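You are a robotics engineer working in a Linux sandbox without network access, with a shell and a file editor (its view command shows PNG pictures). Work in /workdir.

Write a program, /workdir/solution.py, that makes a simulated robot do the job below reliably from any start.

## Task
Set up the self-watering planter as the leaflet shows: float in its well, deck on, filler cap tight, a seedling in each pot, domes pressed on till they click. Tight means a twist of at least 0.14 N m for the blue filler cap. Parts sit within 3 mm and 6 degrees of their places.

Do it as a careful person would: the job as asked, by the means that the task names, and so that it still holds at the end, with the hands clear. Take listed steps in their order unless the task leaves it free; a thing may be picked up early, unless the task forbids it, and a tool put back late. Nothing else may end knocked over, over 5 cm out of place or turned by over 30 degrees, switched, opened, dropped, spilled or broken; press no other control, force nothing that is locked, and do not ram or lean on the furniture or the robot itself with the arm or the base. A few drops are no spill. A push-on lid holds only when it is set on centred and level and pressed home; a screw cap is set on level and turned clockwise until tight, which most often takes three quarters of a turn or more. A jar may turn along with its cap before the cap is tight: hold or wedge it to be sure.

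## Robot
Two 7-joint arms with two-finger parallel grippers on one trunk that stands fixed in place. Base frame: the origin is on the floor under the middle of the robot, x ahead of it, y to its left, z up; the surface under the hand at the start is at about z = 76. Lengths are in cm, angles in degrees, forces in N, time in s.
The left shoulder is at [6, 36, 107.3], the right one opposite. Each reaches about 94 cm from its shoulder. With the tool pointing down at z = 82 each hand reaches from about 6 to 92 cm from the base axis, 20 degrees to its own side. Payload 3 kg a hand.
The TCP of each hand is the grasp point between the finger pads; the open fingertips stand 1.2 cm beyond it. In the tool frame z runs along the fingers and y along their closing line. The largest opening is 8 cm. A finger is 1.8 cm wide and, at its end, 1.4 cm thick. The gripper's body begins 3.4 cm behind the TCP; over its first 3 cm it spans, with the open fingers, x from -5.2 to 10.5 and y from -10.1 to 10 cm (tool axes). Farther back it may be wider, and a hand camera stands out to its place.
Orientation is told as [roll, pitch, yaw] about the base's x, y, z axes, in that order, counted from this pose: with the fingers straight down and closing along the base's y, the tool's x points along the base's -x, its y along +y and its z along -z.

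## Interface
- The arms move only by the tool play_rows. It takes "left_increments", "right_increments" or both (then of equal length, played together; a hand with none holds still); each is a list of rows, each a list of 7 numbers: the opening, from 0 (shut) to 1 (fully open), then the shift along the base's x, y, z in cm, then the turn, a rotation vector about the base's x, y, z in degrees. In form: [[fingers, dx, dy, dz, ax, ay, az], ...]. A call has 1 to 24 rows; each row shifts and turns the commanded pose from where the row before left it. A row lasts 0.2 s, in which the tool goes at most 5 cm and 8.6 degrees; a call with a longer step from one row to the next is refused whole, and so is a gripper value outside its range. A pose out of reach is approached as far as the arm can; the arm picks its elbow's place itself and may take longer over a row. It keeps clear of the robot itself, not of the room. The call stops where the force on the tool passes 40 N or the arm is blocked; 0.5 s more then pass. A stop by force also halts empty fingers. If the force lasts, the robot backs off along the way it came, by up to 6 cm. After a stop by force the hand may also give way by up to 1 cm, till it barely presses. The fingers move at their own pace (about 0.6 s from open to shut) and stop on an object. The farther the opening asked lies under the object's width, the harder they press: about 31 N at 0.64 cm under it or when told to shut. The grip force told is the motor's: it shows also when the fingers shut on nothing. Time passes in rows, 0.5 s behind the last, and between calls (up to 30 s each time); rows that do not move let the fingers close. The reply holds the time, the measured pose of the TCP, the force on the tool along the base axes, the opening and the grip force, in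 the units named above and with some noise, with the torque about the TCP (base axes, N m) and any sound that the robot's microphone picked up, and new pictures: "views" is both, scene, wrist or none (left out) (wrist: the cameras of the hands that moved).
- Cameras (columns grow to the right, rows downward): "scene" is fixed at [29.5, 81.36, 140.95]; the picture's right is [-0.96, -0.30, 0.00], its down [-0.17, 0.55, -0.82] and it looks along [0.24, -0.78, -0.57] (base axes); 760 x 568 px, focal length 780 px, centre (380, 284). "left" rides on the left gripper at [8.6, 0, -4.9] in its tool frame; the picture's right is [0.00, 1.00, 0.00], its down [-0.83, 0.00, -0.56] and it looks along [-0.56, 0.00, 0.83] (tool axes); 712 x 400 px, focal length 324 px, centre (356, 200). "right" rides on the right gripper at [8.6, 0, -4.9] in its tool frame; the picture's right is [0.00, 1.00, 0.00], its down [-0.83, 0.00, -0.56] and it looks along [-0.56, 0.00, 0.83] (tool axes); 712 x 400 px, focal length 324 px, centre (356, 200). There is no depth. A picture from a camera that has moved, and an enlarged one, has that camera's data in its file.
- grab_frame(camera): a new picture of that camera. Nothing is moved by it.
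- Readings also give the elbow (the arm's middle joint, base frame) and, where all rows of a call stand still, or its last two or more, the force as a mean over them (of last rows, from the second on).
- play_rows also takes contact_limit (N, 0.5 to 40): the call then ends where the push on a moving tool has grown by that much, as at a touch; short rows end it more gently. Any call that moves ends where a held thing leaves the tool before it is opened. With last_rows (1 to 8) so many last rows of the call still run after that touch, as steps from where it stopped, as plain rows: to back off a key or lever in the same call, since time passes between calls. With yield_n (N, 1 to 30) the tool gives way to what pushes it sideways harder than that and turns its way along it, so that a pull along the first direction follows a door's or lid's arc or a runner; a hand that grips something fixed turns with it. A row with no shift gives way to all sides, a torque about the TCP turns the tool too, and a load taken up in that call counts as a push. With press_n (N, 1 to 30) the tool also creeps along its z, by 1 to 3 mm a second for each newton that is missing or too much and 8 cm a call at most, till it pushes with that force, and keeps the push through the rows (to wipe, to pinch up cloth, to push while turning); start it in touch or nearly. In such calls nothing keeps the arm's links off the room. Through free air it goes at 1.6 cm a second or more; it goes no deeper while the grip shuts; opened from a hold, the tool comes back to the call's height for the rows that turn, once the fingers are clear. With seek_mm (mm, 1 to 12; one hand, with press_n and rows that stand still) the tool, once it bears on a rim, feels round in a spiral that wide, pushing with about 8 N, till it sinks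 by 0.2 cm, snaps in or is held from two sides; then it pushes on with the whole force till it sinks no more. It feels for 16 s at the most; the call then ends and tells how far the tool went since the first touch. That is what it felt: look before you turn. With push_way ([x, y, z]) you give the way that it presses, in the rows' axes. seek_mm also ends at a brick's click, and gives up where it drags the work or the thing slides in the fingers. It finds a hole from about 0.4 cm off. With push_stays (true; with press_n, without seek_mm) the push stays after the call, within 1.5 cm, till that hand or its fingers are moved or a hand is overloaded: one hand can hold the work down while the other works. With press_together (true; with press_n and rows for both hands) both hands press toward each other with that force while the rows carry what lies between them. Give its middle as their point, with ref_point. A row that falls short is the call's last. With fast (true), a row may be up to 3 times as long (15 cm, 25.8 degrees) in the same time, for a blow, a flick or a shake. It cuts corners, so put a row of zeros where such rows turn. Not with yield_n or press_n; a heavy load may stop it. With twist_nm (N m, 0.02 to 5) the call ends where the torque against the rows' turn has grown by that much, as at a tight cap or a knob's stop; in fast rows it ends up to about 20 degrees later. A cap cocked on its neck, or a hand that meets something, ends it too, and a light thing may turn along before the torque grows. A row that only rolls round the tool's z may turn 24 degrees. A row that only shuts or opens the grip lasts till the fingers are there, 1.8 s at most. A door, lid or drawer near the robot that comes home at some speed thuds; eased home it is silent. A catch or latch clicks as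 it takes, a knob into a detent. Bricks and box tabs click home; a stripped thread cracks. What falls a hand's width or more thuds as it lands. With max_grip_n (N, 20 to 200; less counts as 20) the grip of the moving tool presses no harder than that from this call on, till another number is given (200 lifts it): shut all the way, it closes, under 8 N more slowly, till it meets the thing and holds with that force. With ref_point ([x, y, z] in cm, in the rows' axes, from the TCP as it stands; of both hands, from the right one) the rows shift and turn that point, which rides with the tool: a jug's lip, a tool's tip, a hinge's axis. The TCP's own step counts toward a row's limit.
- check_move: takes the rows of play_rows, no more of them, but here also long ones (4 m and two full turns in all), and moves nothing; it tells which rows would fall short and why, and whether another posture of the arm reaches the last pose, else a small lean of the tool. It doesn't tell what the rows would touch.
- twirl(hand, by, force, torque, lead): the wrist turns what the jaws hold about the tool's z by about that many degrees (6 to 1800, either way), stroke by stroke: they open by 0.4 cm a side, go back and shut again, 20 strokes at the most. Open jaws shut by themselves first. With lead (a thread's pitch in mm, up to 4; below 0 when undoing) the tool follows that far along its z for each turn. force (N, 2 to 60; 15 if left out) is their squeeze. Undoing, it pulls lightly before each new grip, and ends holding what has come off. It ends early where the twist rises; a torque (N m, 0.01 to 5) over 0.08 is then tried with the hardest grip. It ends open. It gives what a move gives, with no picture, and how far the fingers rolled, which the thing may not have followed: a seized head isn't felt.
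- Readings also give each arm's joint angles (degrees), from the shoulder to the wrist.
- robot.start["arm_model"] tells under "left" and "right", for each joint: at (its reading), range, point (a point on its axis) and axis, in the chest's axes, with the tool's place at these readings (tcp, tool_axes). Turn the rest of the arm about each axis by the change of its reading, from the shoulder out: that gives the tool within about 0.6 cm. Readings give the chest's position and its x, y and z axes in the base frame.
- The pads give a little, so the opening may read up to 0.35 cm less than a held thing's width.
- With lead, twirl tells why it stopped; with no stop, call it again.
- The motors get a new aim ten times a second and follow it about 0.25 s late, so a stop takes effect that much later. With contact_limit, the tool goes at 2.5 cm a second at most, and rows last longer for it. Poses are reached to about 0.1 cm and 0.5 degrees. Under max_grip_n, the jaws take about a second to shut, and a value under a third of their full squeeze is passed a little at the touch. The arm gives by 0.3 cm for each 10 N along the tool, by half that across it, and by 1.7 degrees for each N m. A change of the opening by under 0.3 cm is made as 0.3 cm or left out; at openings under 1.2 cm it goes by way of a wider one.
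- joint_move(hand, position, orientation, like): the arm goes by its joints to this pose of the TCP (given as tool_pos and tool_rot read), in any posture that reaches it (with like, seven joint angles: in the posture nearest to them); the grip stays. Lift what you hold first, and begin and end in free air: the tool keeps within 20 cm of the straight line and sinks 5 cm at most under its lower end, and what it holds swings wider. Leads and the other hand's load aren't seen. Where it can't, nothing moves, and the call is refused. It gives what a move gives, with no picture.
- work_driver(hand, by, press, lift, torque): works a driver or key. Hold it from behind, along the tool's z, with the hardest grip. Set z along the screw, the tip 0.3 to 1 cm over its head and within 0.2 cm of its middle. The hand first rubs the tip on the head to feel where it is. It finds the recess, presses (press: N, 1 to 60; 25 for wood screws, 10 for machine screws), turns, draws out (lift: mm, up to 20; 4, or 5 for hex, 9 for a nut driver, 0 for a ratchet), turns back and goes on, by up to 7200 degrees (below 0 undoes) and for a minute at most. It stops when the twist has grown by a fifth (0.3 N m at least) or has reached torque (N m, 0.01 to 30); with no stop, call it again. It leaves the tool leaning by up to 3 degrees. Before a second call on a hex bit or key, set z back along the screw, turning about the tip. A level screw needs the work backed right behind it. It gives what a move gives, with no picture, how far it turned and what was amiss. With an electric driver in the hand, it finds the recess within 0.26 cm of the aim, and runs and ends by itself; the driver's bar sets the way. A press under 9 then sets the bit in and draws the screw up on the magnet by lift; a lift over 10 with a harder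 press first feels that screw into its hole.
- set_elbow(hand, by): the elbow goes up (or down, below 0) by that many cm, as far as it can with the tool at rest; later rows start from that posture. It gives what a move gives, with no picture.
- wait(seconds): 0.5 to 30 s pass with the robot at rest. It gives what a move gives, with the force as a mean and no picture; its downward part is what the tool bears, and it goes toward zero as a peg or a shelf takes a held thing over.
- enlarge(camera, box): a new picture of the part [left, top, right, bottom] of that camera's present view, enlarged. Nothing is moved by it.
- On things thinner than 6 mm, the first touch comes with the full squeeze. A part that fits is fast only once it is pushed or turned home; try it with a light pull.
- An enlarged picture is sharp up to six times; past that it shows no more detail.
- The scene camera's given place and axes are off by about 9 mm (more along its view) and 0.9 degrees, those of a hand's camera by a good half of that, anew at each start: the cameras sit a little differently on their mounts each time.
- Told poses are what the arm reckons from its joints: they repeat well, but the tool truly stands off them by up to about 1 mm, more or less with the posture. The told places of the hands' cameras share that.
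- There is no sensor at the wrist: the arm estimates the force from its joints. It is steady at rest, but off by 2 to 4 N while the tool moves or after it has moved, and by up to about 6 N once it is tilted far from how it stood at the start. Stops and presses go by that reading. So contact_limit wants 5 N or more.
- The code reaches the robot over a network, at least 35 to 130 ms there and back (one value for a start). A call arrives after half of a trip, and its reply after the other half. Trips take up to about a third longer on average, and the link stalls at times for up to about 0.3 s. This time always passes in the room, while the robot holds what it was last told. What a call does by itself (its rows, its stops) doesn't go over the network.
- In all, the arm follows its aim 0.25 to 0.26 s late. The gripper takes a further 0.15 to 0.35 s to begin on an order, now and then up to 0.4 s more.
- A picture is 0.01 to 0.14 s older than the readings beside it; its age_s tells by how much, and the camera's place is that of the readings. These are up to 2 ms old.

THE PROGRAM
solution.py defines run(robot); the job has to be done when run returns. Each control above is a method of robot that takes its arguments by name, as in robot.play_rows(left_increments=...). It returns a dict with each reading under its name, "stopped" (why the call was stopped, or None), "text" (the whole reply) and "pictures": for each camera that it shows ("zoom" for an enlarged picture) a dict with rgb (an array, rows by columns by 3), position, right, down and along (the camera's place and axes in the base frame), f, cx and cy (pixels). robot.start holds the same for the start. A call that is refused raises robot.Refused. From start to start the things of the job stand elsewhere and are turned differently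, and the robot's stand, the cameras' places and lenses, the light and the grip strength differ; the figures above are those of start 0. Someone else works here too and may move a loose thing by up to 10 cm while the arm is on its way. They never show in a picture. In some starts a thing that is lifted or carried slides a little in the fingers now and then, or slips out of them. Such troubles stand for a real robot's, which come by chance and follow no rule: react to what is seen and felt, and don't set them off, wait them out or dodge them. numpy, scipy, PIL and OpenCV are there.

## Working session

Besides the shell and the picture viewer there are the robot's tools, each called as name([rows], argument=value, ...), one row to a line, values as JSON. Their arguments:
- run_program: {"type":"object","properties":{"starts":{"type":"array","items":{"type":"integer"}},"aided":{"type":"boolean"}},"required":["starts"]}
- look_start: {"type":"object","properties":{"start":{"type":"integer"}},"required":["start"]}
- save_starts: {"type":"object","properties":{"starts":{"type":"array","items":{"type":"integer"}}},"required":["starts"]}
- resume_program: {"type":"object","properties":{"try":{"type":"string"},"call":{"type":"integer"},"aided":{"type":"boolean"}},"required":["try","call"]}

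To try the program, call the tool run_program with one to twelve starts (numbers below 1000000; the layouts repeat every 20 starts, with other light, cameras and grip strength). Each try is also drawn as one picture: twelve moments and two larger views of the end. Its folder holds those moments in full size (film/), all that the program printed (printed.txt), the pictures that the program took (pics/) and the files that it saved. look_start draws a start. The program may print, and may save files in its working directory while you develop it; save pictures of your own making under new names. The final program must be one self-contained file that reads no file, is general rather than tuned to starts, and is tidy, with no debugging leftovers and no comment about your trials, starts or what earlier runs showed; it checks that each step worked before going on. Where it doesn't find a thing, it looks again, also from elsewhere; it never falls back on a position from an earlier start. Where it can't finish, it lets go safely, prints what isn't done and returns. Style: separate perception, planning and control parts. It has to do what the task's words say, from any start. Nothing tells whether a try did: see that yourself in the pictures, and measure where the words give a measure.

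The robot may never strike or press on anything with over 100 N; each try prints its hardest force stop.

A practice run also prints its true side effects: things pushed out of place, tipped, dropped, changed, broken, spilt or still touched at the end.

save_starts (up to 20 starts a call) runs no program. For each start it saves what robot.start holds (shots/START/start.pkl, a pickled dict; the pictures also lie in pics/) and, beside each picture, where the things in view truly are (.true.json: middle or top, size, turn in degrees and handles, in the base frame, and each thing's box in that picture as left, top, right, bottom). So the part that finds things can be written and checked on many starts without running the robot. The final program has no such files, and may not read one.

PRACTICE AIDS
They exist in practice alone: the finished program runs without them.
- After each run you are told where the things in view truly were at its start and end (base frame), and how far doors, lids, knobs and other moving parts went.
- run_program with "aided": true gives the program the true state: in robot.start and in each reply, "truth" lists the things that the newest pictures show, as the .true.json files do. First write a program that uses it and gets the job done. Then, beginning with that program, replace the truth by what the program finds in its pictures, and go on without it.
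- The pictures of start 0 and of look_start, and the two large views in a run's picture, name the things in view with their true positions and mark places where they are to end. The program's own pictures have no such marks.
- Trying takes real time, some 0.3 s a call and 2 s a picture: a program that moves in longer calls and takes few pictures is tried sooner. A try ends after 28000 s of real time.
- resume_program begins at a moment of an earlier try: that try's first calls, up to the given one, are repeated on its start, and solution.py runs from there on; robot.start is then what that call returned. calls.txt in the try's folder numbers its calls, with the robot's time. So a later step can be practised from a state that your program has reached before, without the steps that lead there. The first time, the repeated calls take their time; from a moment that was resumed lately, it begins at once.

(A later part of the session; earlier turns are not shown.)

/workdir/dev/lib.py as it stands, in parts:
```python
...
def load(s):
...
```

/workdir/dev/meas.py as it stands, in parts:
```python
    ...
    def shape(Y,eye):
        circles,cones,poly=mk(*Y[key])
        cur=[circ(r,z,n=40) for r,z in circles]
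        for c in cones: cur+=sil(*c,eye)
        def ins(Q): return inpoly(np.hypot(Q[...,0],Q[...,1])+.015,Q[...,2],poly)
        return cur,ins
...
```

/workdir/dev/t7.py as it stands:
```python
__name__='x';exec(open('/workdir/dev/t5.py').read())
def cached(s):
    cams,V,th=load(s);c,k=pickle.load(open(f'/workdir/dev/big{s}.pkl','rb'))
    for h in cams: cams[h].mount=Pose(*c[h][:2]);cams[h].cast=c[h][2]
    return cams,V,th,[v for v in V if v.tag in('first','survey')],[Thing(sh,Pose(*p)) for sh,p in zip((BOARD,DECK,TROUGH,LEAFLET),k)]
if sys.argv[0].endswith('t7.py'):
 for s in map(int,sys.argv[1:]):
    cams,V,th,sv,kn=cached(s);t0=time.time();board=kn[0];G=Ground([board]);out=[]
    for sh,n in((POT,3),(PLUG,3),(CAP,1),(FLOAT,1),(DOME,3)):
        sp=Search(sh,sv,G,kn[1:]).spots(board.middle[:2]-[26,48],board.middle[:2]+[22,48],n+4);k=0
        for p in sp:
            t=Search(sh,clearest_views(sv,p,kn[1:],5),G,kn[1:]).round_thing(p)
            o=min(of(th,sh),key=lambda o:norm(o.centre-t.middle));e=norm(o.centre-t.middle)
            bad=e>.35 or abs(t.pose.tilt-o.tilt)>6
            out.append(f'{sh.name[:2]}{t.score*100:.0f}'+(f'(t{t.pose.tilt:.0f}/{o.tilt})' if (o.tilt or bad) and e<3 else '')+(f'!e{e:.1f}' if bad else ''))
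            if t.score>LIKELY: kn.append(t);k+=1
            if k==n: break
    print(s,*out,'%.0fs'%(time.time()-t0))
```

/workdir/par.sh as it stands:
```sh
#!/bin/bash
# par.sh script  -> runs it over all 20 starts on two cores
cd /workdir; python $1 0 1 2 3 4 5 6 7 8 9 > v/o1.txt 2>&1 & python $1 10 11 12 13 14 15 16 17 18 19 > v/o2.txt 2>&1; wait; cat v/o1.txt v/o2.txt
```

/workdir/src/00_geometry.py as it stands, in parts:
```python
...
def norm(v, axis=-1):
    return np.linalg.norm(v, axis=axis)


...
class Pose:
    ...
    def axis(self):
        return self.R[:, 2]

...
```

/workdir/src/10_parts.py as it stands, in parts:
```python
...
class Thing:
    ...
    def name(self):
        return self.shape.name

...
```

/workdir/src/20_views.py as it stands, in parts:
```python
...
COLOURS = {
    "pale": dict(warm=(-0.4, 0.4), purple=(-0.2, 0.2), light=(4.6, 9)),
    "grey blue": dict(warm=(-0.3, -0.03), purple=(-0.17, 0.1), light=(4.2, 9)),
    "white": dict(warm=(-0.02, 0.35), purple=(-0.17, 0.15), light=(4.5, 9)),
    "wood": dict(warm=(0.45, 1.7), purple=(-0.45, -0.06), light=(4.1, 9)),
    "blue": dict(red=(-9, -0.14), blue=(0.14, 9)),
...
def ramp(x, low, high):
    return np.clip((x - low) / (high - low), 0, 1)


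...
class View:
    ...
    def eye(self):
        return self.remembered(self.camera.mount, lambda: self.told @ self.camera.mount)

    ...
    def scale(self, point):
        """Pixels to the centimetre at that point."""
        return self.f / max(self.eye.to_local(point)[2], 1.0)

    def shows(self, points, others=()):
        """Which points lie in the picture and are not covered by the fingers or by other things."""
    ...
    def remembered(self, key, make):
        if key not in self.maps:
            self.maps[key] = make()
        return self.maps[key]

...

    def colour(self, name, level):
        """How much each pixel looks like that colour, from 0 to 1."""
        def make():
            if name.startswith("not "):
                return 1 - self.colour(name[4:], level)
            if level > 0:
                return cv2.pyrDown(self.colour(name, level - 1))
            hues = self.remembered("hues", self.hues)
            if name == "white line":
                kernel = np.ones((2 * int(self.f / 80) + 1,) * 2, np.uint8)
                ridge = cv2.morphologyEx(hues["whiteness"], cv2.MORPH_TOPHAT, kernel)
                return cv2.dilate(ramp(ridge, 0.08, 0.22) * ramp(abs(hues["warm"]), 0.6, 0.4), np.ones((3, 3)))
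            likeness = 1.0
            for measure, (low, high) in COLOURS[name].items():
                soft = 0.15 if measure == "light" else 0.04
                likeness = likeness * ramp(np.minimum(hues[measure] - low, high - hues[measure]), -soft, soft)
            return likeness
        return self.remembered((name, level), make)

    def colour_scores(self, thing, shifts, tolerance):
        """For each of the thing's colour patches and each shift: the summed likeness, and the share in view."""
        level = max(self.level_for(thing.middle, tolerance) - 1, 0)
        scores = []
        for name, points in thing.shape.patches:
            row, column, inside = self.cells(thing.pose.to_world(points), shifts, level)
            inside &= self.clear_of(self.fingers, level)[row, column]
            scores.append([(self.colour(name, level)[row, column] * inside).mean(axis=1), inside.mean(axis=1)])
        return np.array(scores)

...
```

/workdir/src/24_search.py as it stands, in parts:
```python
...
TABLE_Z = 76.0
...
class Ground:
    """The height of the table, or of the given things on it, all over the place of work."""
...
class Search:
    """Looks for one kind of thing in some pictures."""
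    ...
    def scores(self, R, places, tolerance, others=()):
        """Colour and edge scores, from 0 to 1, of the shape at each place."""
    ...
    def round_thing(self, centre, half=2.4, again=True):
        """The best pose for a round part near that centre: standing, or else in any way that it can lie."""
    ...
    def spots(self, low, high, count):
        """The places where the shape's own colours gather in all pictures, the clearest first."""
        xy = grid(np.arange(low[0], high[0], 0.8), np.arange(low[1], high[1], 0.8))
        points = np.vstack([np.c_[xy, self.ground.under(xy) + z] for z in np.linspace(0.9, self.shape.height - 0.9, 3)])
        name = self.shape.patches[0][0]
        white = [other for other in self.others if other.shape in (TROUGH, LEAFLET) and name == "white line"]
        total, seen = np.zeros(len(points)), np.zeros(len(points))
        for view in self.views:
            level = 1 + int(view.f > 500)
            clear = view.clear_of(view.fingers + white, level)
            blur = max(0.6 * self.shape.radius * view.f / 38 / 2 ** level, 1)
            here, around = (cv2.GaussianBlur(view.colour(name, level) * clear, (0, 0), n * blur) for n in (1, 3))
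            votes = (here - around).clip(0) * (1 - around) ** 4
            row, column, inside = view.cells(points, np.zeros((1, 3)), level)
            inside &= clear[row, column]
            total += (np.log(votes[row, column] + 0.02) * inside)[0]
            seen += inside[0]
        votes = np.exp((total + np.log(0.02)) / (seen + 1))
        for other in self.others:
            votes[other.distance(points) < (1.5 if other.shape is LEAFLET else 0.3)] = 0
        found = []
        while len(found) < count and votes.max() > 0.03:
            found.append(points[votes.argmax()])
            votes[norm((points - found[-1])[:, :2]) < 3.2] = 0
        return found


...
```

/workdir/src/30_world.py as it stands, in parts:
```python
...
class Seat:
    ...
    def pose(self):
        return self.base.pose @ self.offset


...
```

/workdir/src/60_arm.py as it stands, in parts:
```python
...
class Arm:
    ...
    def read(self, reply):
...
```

View /workdir/v/a.png

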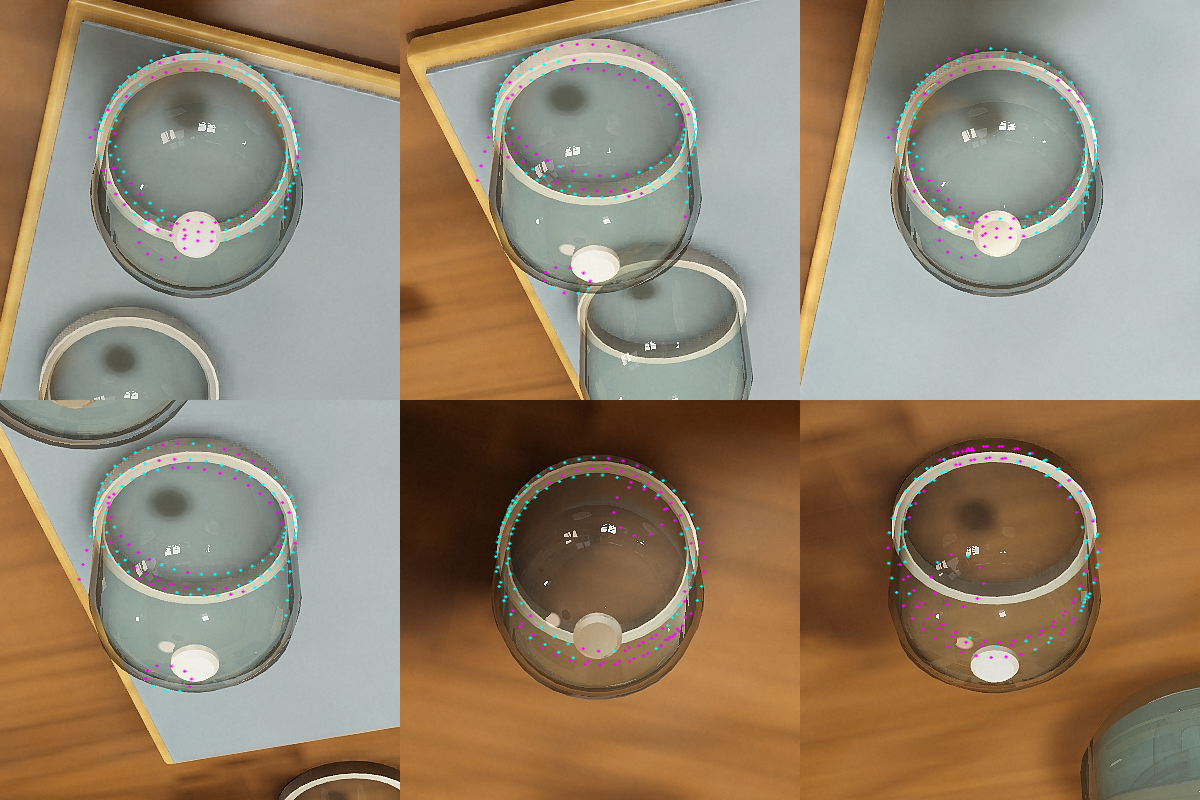

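```bash
cd /workdir && python - <<'EOF'
p='/workdir/src/20_views.py';s=open(p).read()
old=s[s.index('    def colour(self, name, level):'):s.index('    def colour_scores(')]
new='''    def colour(self, name, level, scale=8.0):
        """How much each pixel looks like that colour, from 0 to 1; a line is judged at scale pixels to the cm."""
        width = 2 * int(0.6 * 1.3 ** np.rint(np.log(scale) / np.log(1.3))) + 1 if name == "white line" else 0

        def make():
            if name.startswith("not "):
                return 1 - self.colour(name[4:], level)
            if level > 0:
                return cv2.pyrDown(self.colour(name, level - 1, scale))
            hues = self.remembered("hues", self.hues)
            if width:
                ridge = cv2.morphologyEx(hues["whiteness"], cv2.MORPH_TOPHAT, np.ones((width, width), np.uint8))
                return cv2.dilate(ramp(ridge, 0.08, 0.22) * ramp(abs(hues["warm"]), 0.6, 0.4), np.ones((3, 3)))
            likeness = 1.0
            for measure, (low, high) in COLOURS[name].items():
                soft = 0.15 if measure == "light" else 0.04
                likeness = likeness * ramp(np.minimum(hues[measure] - low, high - hues[measure]), -soft, soft)
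            return likeness
        return self.remembered((name, level, width), make)

'''
s=s.replace(old,new)
s=s.replace('''            scores.append([(self.colour(name, level)[row, column] * inside).mean(axis=1), inside.mean(axis=1)])''',
'''            likeness = self.colour(name, level, self.scale(thing.middle))[row, column]
            scores.append([(likeness * inside).mean(axis=1), inside.mean(axis=1)])''')
open(p,'w').write(s)
p='/workdir/src/24_search.py';s=open(p).read()
s=s.replace('''            blur = max(0.6 * self.shape.radius * view.f / 38 / 2 ** level, 1)
            here, around = (cv2.GaussianBlur(view.colour(name, level) * clear, (0, 0), n * blur) for n in (1, 3))''',
'''            scale = view.f * max(-view.eye.axis[2], 0.5) / max(view.eye.p[2] - TABLE_Z - 2, 10)
            blur = max(0.6 * self.shape.radius * scale / 2 ** level, 1)
            here, around = (cv2.GaussianBlur(view.colour(name, level, scale) * clear, (0, 0), n * blur) for n in (1, 3))''')
open(p,'w').write(s)
EOF
cat > dev/t11.py <<'EOF'
__name__='x';exec(open('/workdir/dev/t7.py').read().split("if sys.argv")[0])
for s in map(int,sys.argv[1:]):
    cams,V,th,sv,kn=cached(s);G=Ground(kn[:1]);out=[]
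    for t in sorted([t for t in th if t.shape.round],key=lambda t:t.name):
        z=[v for v in V if v.aim is not None and v.tag not in('cal','survey','first') and norm(np.array(v.aim)-t.centre)<.3 and v.shows(t.centre[None])[0]]
        if not z: continue
        r=Search(t.shape,z,G,kn[1:]).round_thing(t.centre);e=norm(r.middle-t.centre);bad=e>.17 or abs(r.pose.tilt-t.tilt)>2.5
        out.append(f'{t.name[:2]}{r.score*100:.0f}'+(f'(e{e:.2f} t{r.pose.tilt:.0f}/{t.tilt})' if bad else ''))
        for v in z: v.maps.clear()
    print(s,*out)
EOF
rm dev/small*.pkl; ./par.sh dev/t11.py; ./par.sh dev/t7.py
```

```text
0 do79 do81 do77 fi84 fl74 po86 po82 po82 se77 se79 se78
1 do87 do83 do78 fi83 fl76 po85 po86 po85 se80 se76 se78
2 do81 do83 do86 fi83 fl81 po82 po83 po85 se81 se80 se81
3 do81 do74 do82 fi83 fl73 po86 po86 po84 se78 se77 se78
4 do86 do84 do82 fi77(e0.20 t34/37) fl80 po84 po66(e0.11 t83/79) po86 se74(e0.22 t81/84) se82 se80
5 do88 do79 do70 fi83 fl79 po80 po87 po85 se80 se79 se80
6 do81 do79 do80 fi84 fl77 po87 po86 po85 se66(e0.32 t90/84) se79 se80
7 do84 do74 do83 fi78 fl79(e0.17 t1/0) po86 po85 po83 se79 se78 se78
8 do80 do81 do83 fi84(e0.06 t3/0) fl77 po86 po86 po86 se80 se81 se82
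9 do82 do82 do76 fi84(e0.07 t3/0) fl82 po87 po86 po86 se78 se82 se78
10 do81 do84 do74 fi83 fl80 po85 po87 po86 se79 se78 se77
11 do76(e0.24 t21/22) do81 do74(e0.29 t3/0) fi86 fl80 po86 po85 po84 se74 se80 se80
12 do82 do69(e0.22 t3/0) do71(e0.18 t3/0) fi80 fl80 po86 po80 po86 se80 se81 se78
13 do81 do83 do78 fi84 fl79 po81 po84 po84 se72 se81 se79
14 do80 do81 do84 fi85 fl82(e0.18 t0/0) po83 po86 po84 se77 se79 se77
15 do85 do82 do71 fi84 fl77 po86 po87 po85 se76 se78 se80
16 do82 do67(e0.22 t1/0) do67(e0.16 t3/0) fi81(e0.02 t4/0) fl80 po82 po86 po83 se65(e0.22 t90/84) se78 se78
17 do81 do77(e0.22 t3/0) do83 fi82 fl80 po83 po85 po83 se79 se76 se80
18 do82 do74 do85 fi86 fl82 po85 po86 po79 se76 se79 se78
19 do81 do81 do72(e0.26 t4/0) fi86 fl79 po86 po84 po83 se79 se63(e0.27 t82/84) se81
0 po77 po79 po77 se72 se72 se67 fi82 fl34!e46.0 fl64 do80 do38!e8.2 do78 do79 6s
1 po84 po84 po85 se77 se77 se79 fi85 fl70 do87 do37!e15.4 do82 do80(t19/19) 4s
2 po85 po80(t79/78) po77(t79/79) se80 se82 se79 fi77 fl74 do80 do82 do77 3s
3 po77 po79 po80 se72 se70 se77 fi86 fl65 do70(t16/15) do37!e11.4 do80 do80 5s
4 po85 po83(t79/79) po85 se83 se82 se23!e7.3 se17!e55.8 se57(t82/84) fi83(t35/37) fl72 do79 do82(t18/18) do79 8s
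5 po79(t79/79) po85 po85 se83 se75 se75 fi83 fl68 do82(t16/16) do81 do82 3s
6 po81 po83 po82 se77 se76 se13!e56.6 se57(t82/84) fi82 fl71 do77(t21/22) do35!e9.9 do81 do75(t20/22) 7s
7 po85 po85 po84 se78 se75 se73 fi81 fl70 do70 do32!e14.0 do62(t19/16) do72(t16/16) 5s
8 po86 po88 po86 se88 se86 se80 fi85 fl75 do87 do42!e16.4 do87 do84 2s
9 po86 po85 po87 se82 se79 se83 fi85 fl78 do42!e14.1 do85 do83 do87 2s
10 po84 po85 po84 se81 se81 se75 fi82 fl72 do41!e11.7 do78 do83 do86 3s
11 po82 po80 po81 se78 se74 se55(t82/84) fi84 fl73 do82 do79(t22/22) do27!e11.5 do82 5s
12 po87 po80(t79/79) po85 se82 se80 se80 fi83 fl71 do84 do86 do36!e12.9 do88 4s
13 po78(t79/79) po85 po85 se79 se78 se22!e7.1 se58(t86/84) fi84 fl63 do77 do77 do34!e17.0 do78 5s
14 po79(t80/79) po83 po85 se78 se74 se12!e58.9 se67(t83/84) fi86 fl76 do75 do36!e17.2 do82 do77 5s
15 po84 po84 po84 se81 se74 se24!e7.0 se12!e64.6 se62(t83/84) fi85 fl34!e46.0 fl35!e47.0 fl71 do80 do40!e16.0 do84 do67(t156/150)!e0.3 8s
16 po80 po73(t80/79) po73(t80/79) se75 se65 se48(t84/84) fi81 fl72 do81(t150/150) do37!e12.4 do81 do83 7s
17 po86 po81(t79/79) po87 se82 se80 se80 fi82 fl73 do80 do77(t17/17) do28!e12.0 do80 4s
18 po84 po84 po80 se83 se78 se54(t84/84) fi86 fl77 do86 do70(t19/19) do44!e9.7 do83 4s
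19 po82 po80 po81 se67(t81/84) se74 se70 fi86 fl73 do85 do37!e16.8 do83 do83 3s
```

```bash
cd /workdir && ls runs/013_start0 runs/013_start0/pics | head -20; head -c 600 runs/013_start0/calls.txt; df -h /workdir | tail -1; du -sh runs; python - <<'EOF'
import pickle
L=pickle.load(open('/workdir/runs/013_start0/log.pkl','rb'));print(L[3]['truth'][:2],{k:v for k,v in L[3]['pic'].items() if k!='rgb'})
EOF
grep -h "heard\|stopped" runs/00[5-9]*/printed.txt runs/010*/printed.txt | grep -o "\[['\"].*" | sed 's/[0-9.]\+/N/g' | sort | uniq -c | sort -rn | head -12 | cut -c1-420
```

```text
runs/013_start0:
calls.txt
film
film.png
log.pkl
pics
printed.txt
solution.py

runs/013_start0/pics:
000_left.json
000_left.png
000_right.json
000_right.png
000_scene.json
000_scene.png
005_left.json
005_left.png
007_left.json
007_left.png
1 1.9 s play_rows
2 4.3 s play_rows
3 6.7 s play_rows
4 6.7 s grab_frame
5 8.1 s play_rows
6 8.2 s grab_frame
7 8.2 s enlarge
8 10.6 s play_rows
9 10.7 s grab_frame
10 10.8 s enlarge
11 13.2 s play_rows
12 13.2 s grab_frame
13 13.3 s enlarge
14 15.7 s play_rows
15 15.8 s grab_frame
16 15.8 s enlarge
17 17.6 s play_rows
18 17.7 s grab_frame
19 20.3 s play_rows
20 20.3 s grab_frame
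21 21.9 s play_rows
22 22.0 s grab_frame
23 23.4 s play_rows
24 23.4 s enlarge
25 26.0 s play_rows
26 26.0 s enlarge
27 27.8 s play_rows
28 27.9 s enlarge
29 29.9 s play_rows
30 29.9 s enlarge
31 31.9 s play_rows
32 3/dev/vda        252G  2.9G   79G   4% /
1.4G	runs
[{'name': 'white planter trough', 'centre': [51.3, 5.0, 80.0], 'size': [27.0, 7.4, 5.8], 'yaw': -90.0, 'tilt': 0, 'foot_top_z': [77.1, 82.9]}, {'name': 'cork float', 'centre': [71.0, -14.3, 78.8], 'size': [1.7, 1.7, 5.6], 'yaw': -167.0, 'tilt': 0, 'foot_top_z': [76.0, 81.6]}] {'position': array([ 49.21,   6.61, 109.87]), 'right': array([-0.7086,  0.7057,  0.0017]), 'down': array([0.6453, 0.647 , 0.4062]), 'along': array([ 0.2856,  0.2888, -0.9138]), 'f': 323.6, 'cx': 356.0, 'cy': 200.0, 'age_s': 0.015}
     10 ['fingers rolled: N', 'strokes: N', 'stopped: the twist at the wrist rose to the torque asked for']
      5 ['stops so far: N, the hardest at N N', "stopped in row N (right hand): the force on the tool changed by as much as was asked; the commanded pose now lies on the row's line, as far along as the tool got"]
      3 ['stops so far: N, the hardest at N N', "stopped in row N (left hand): the force on the tool changed by as much as was asked; the commanded pose now lies on the row's line, as far along as the tool got"]
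      3 ['heard: snap', 'stops so far: N, the hardest at N N']
      3 ["stopped in row N (left hand): the force on the tool changed by as much as was asked; the commanded pose now lies on the row's line, as far along as the tool got"]
      1 ['stops so far: N, the hardest at N N', 'stopped in row N (left hand): the force on the tool passed its limit at N N (the readings are from after the stop); the commanded pose is now the measured one']
```

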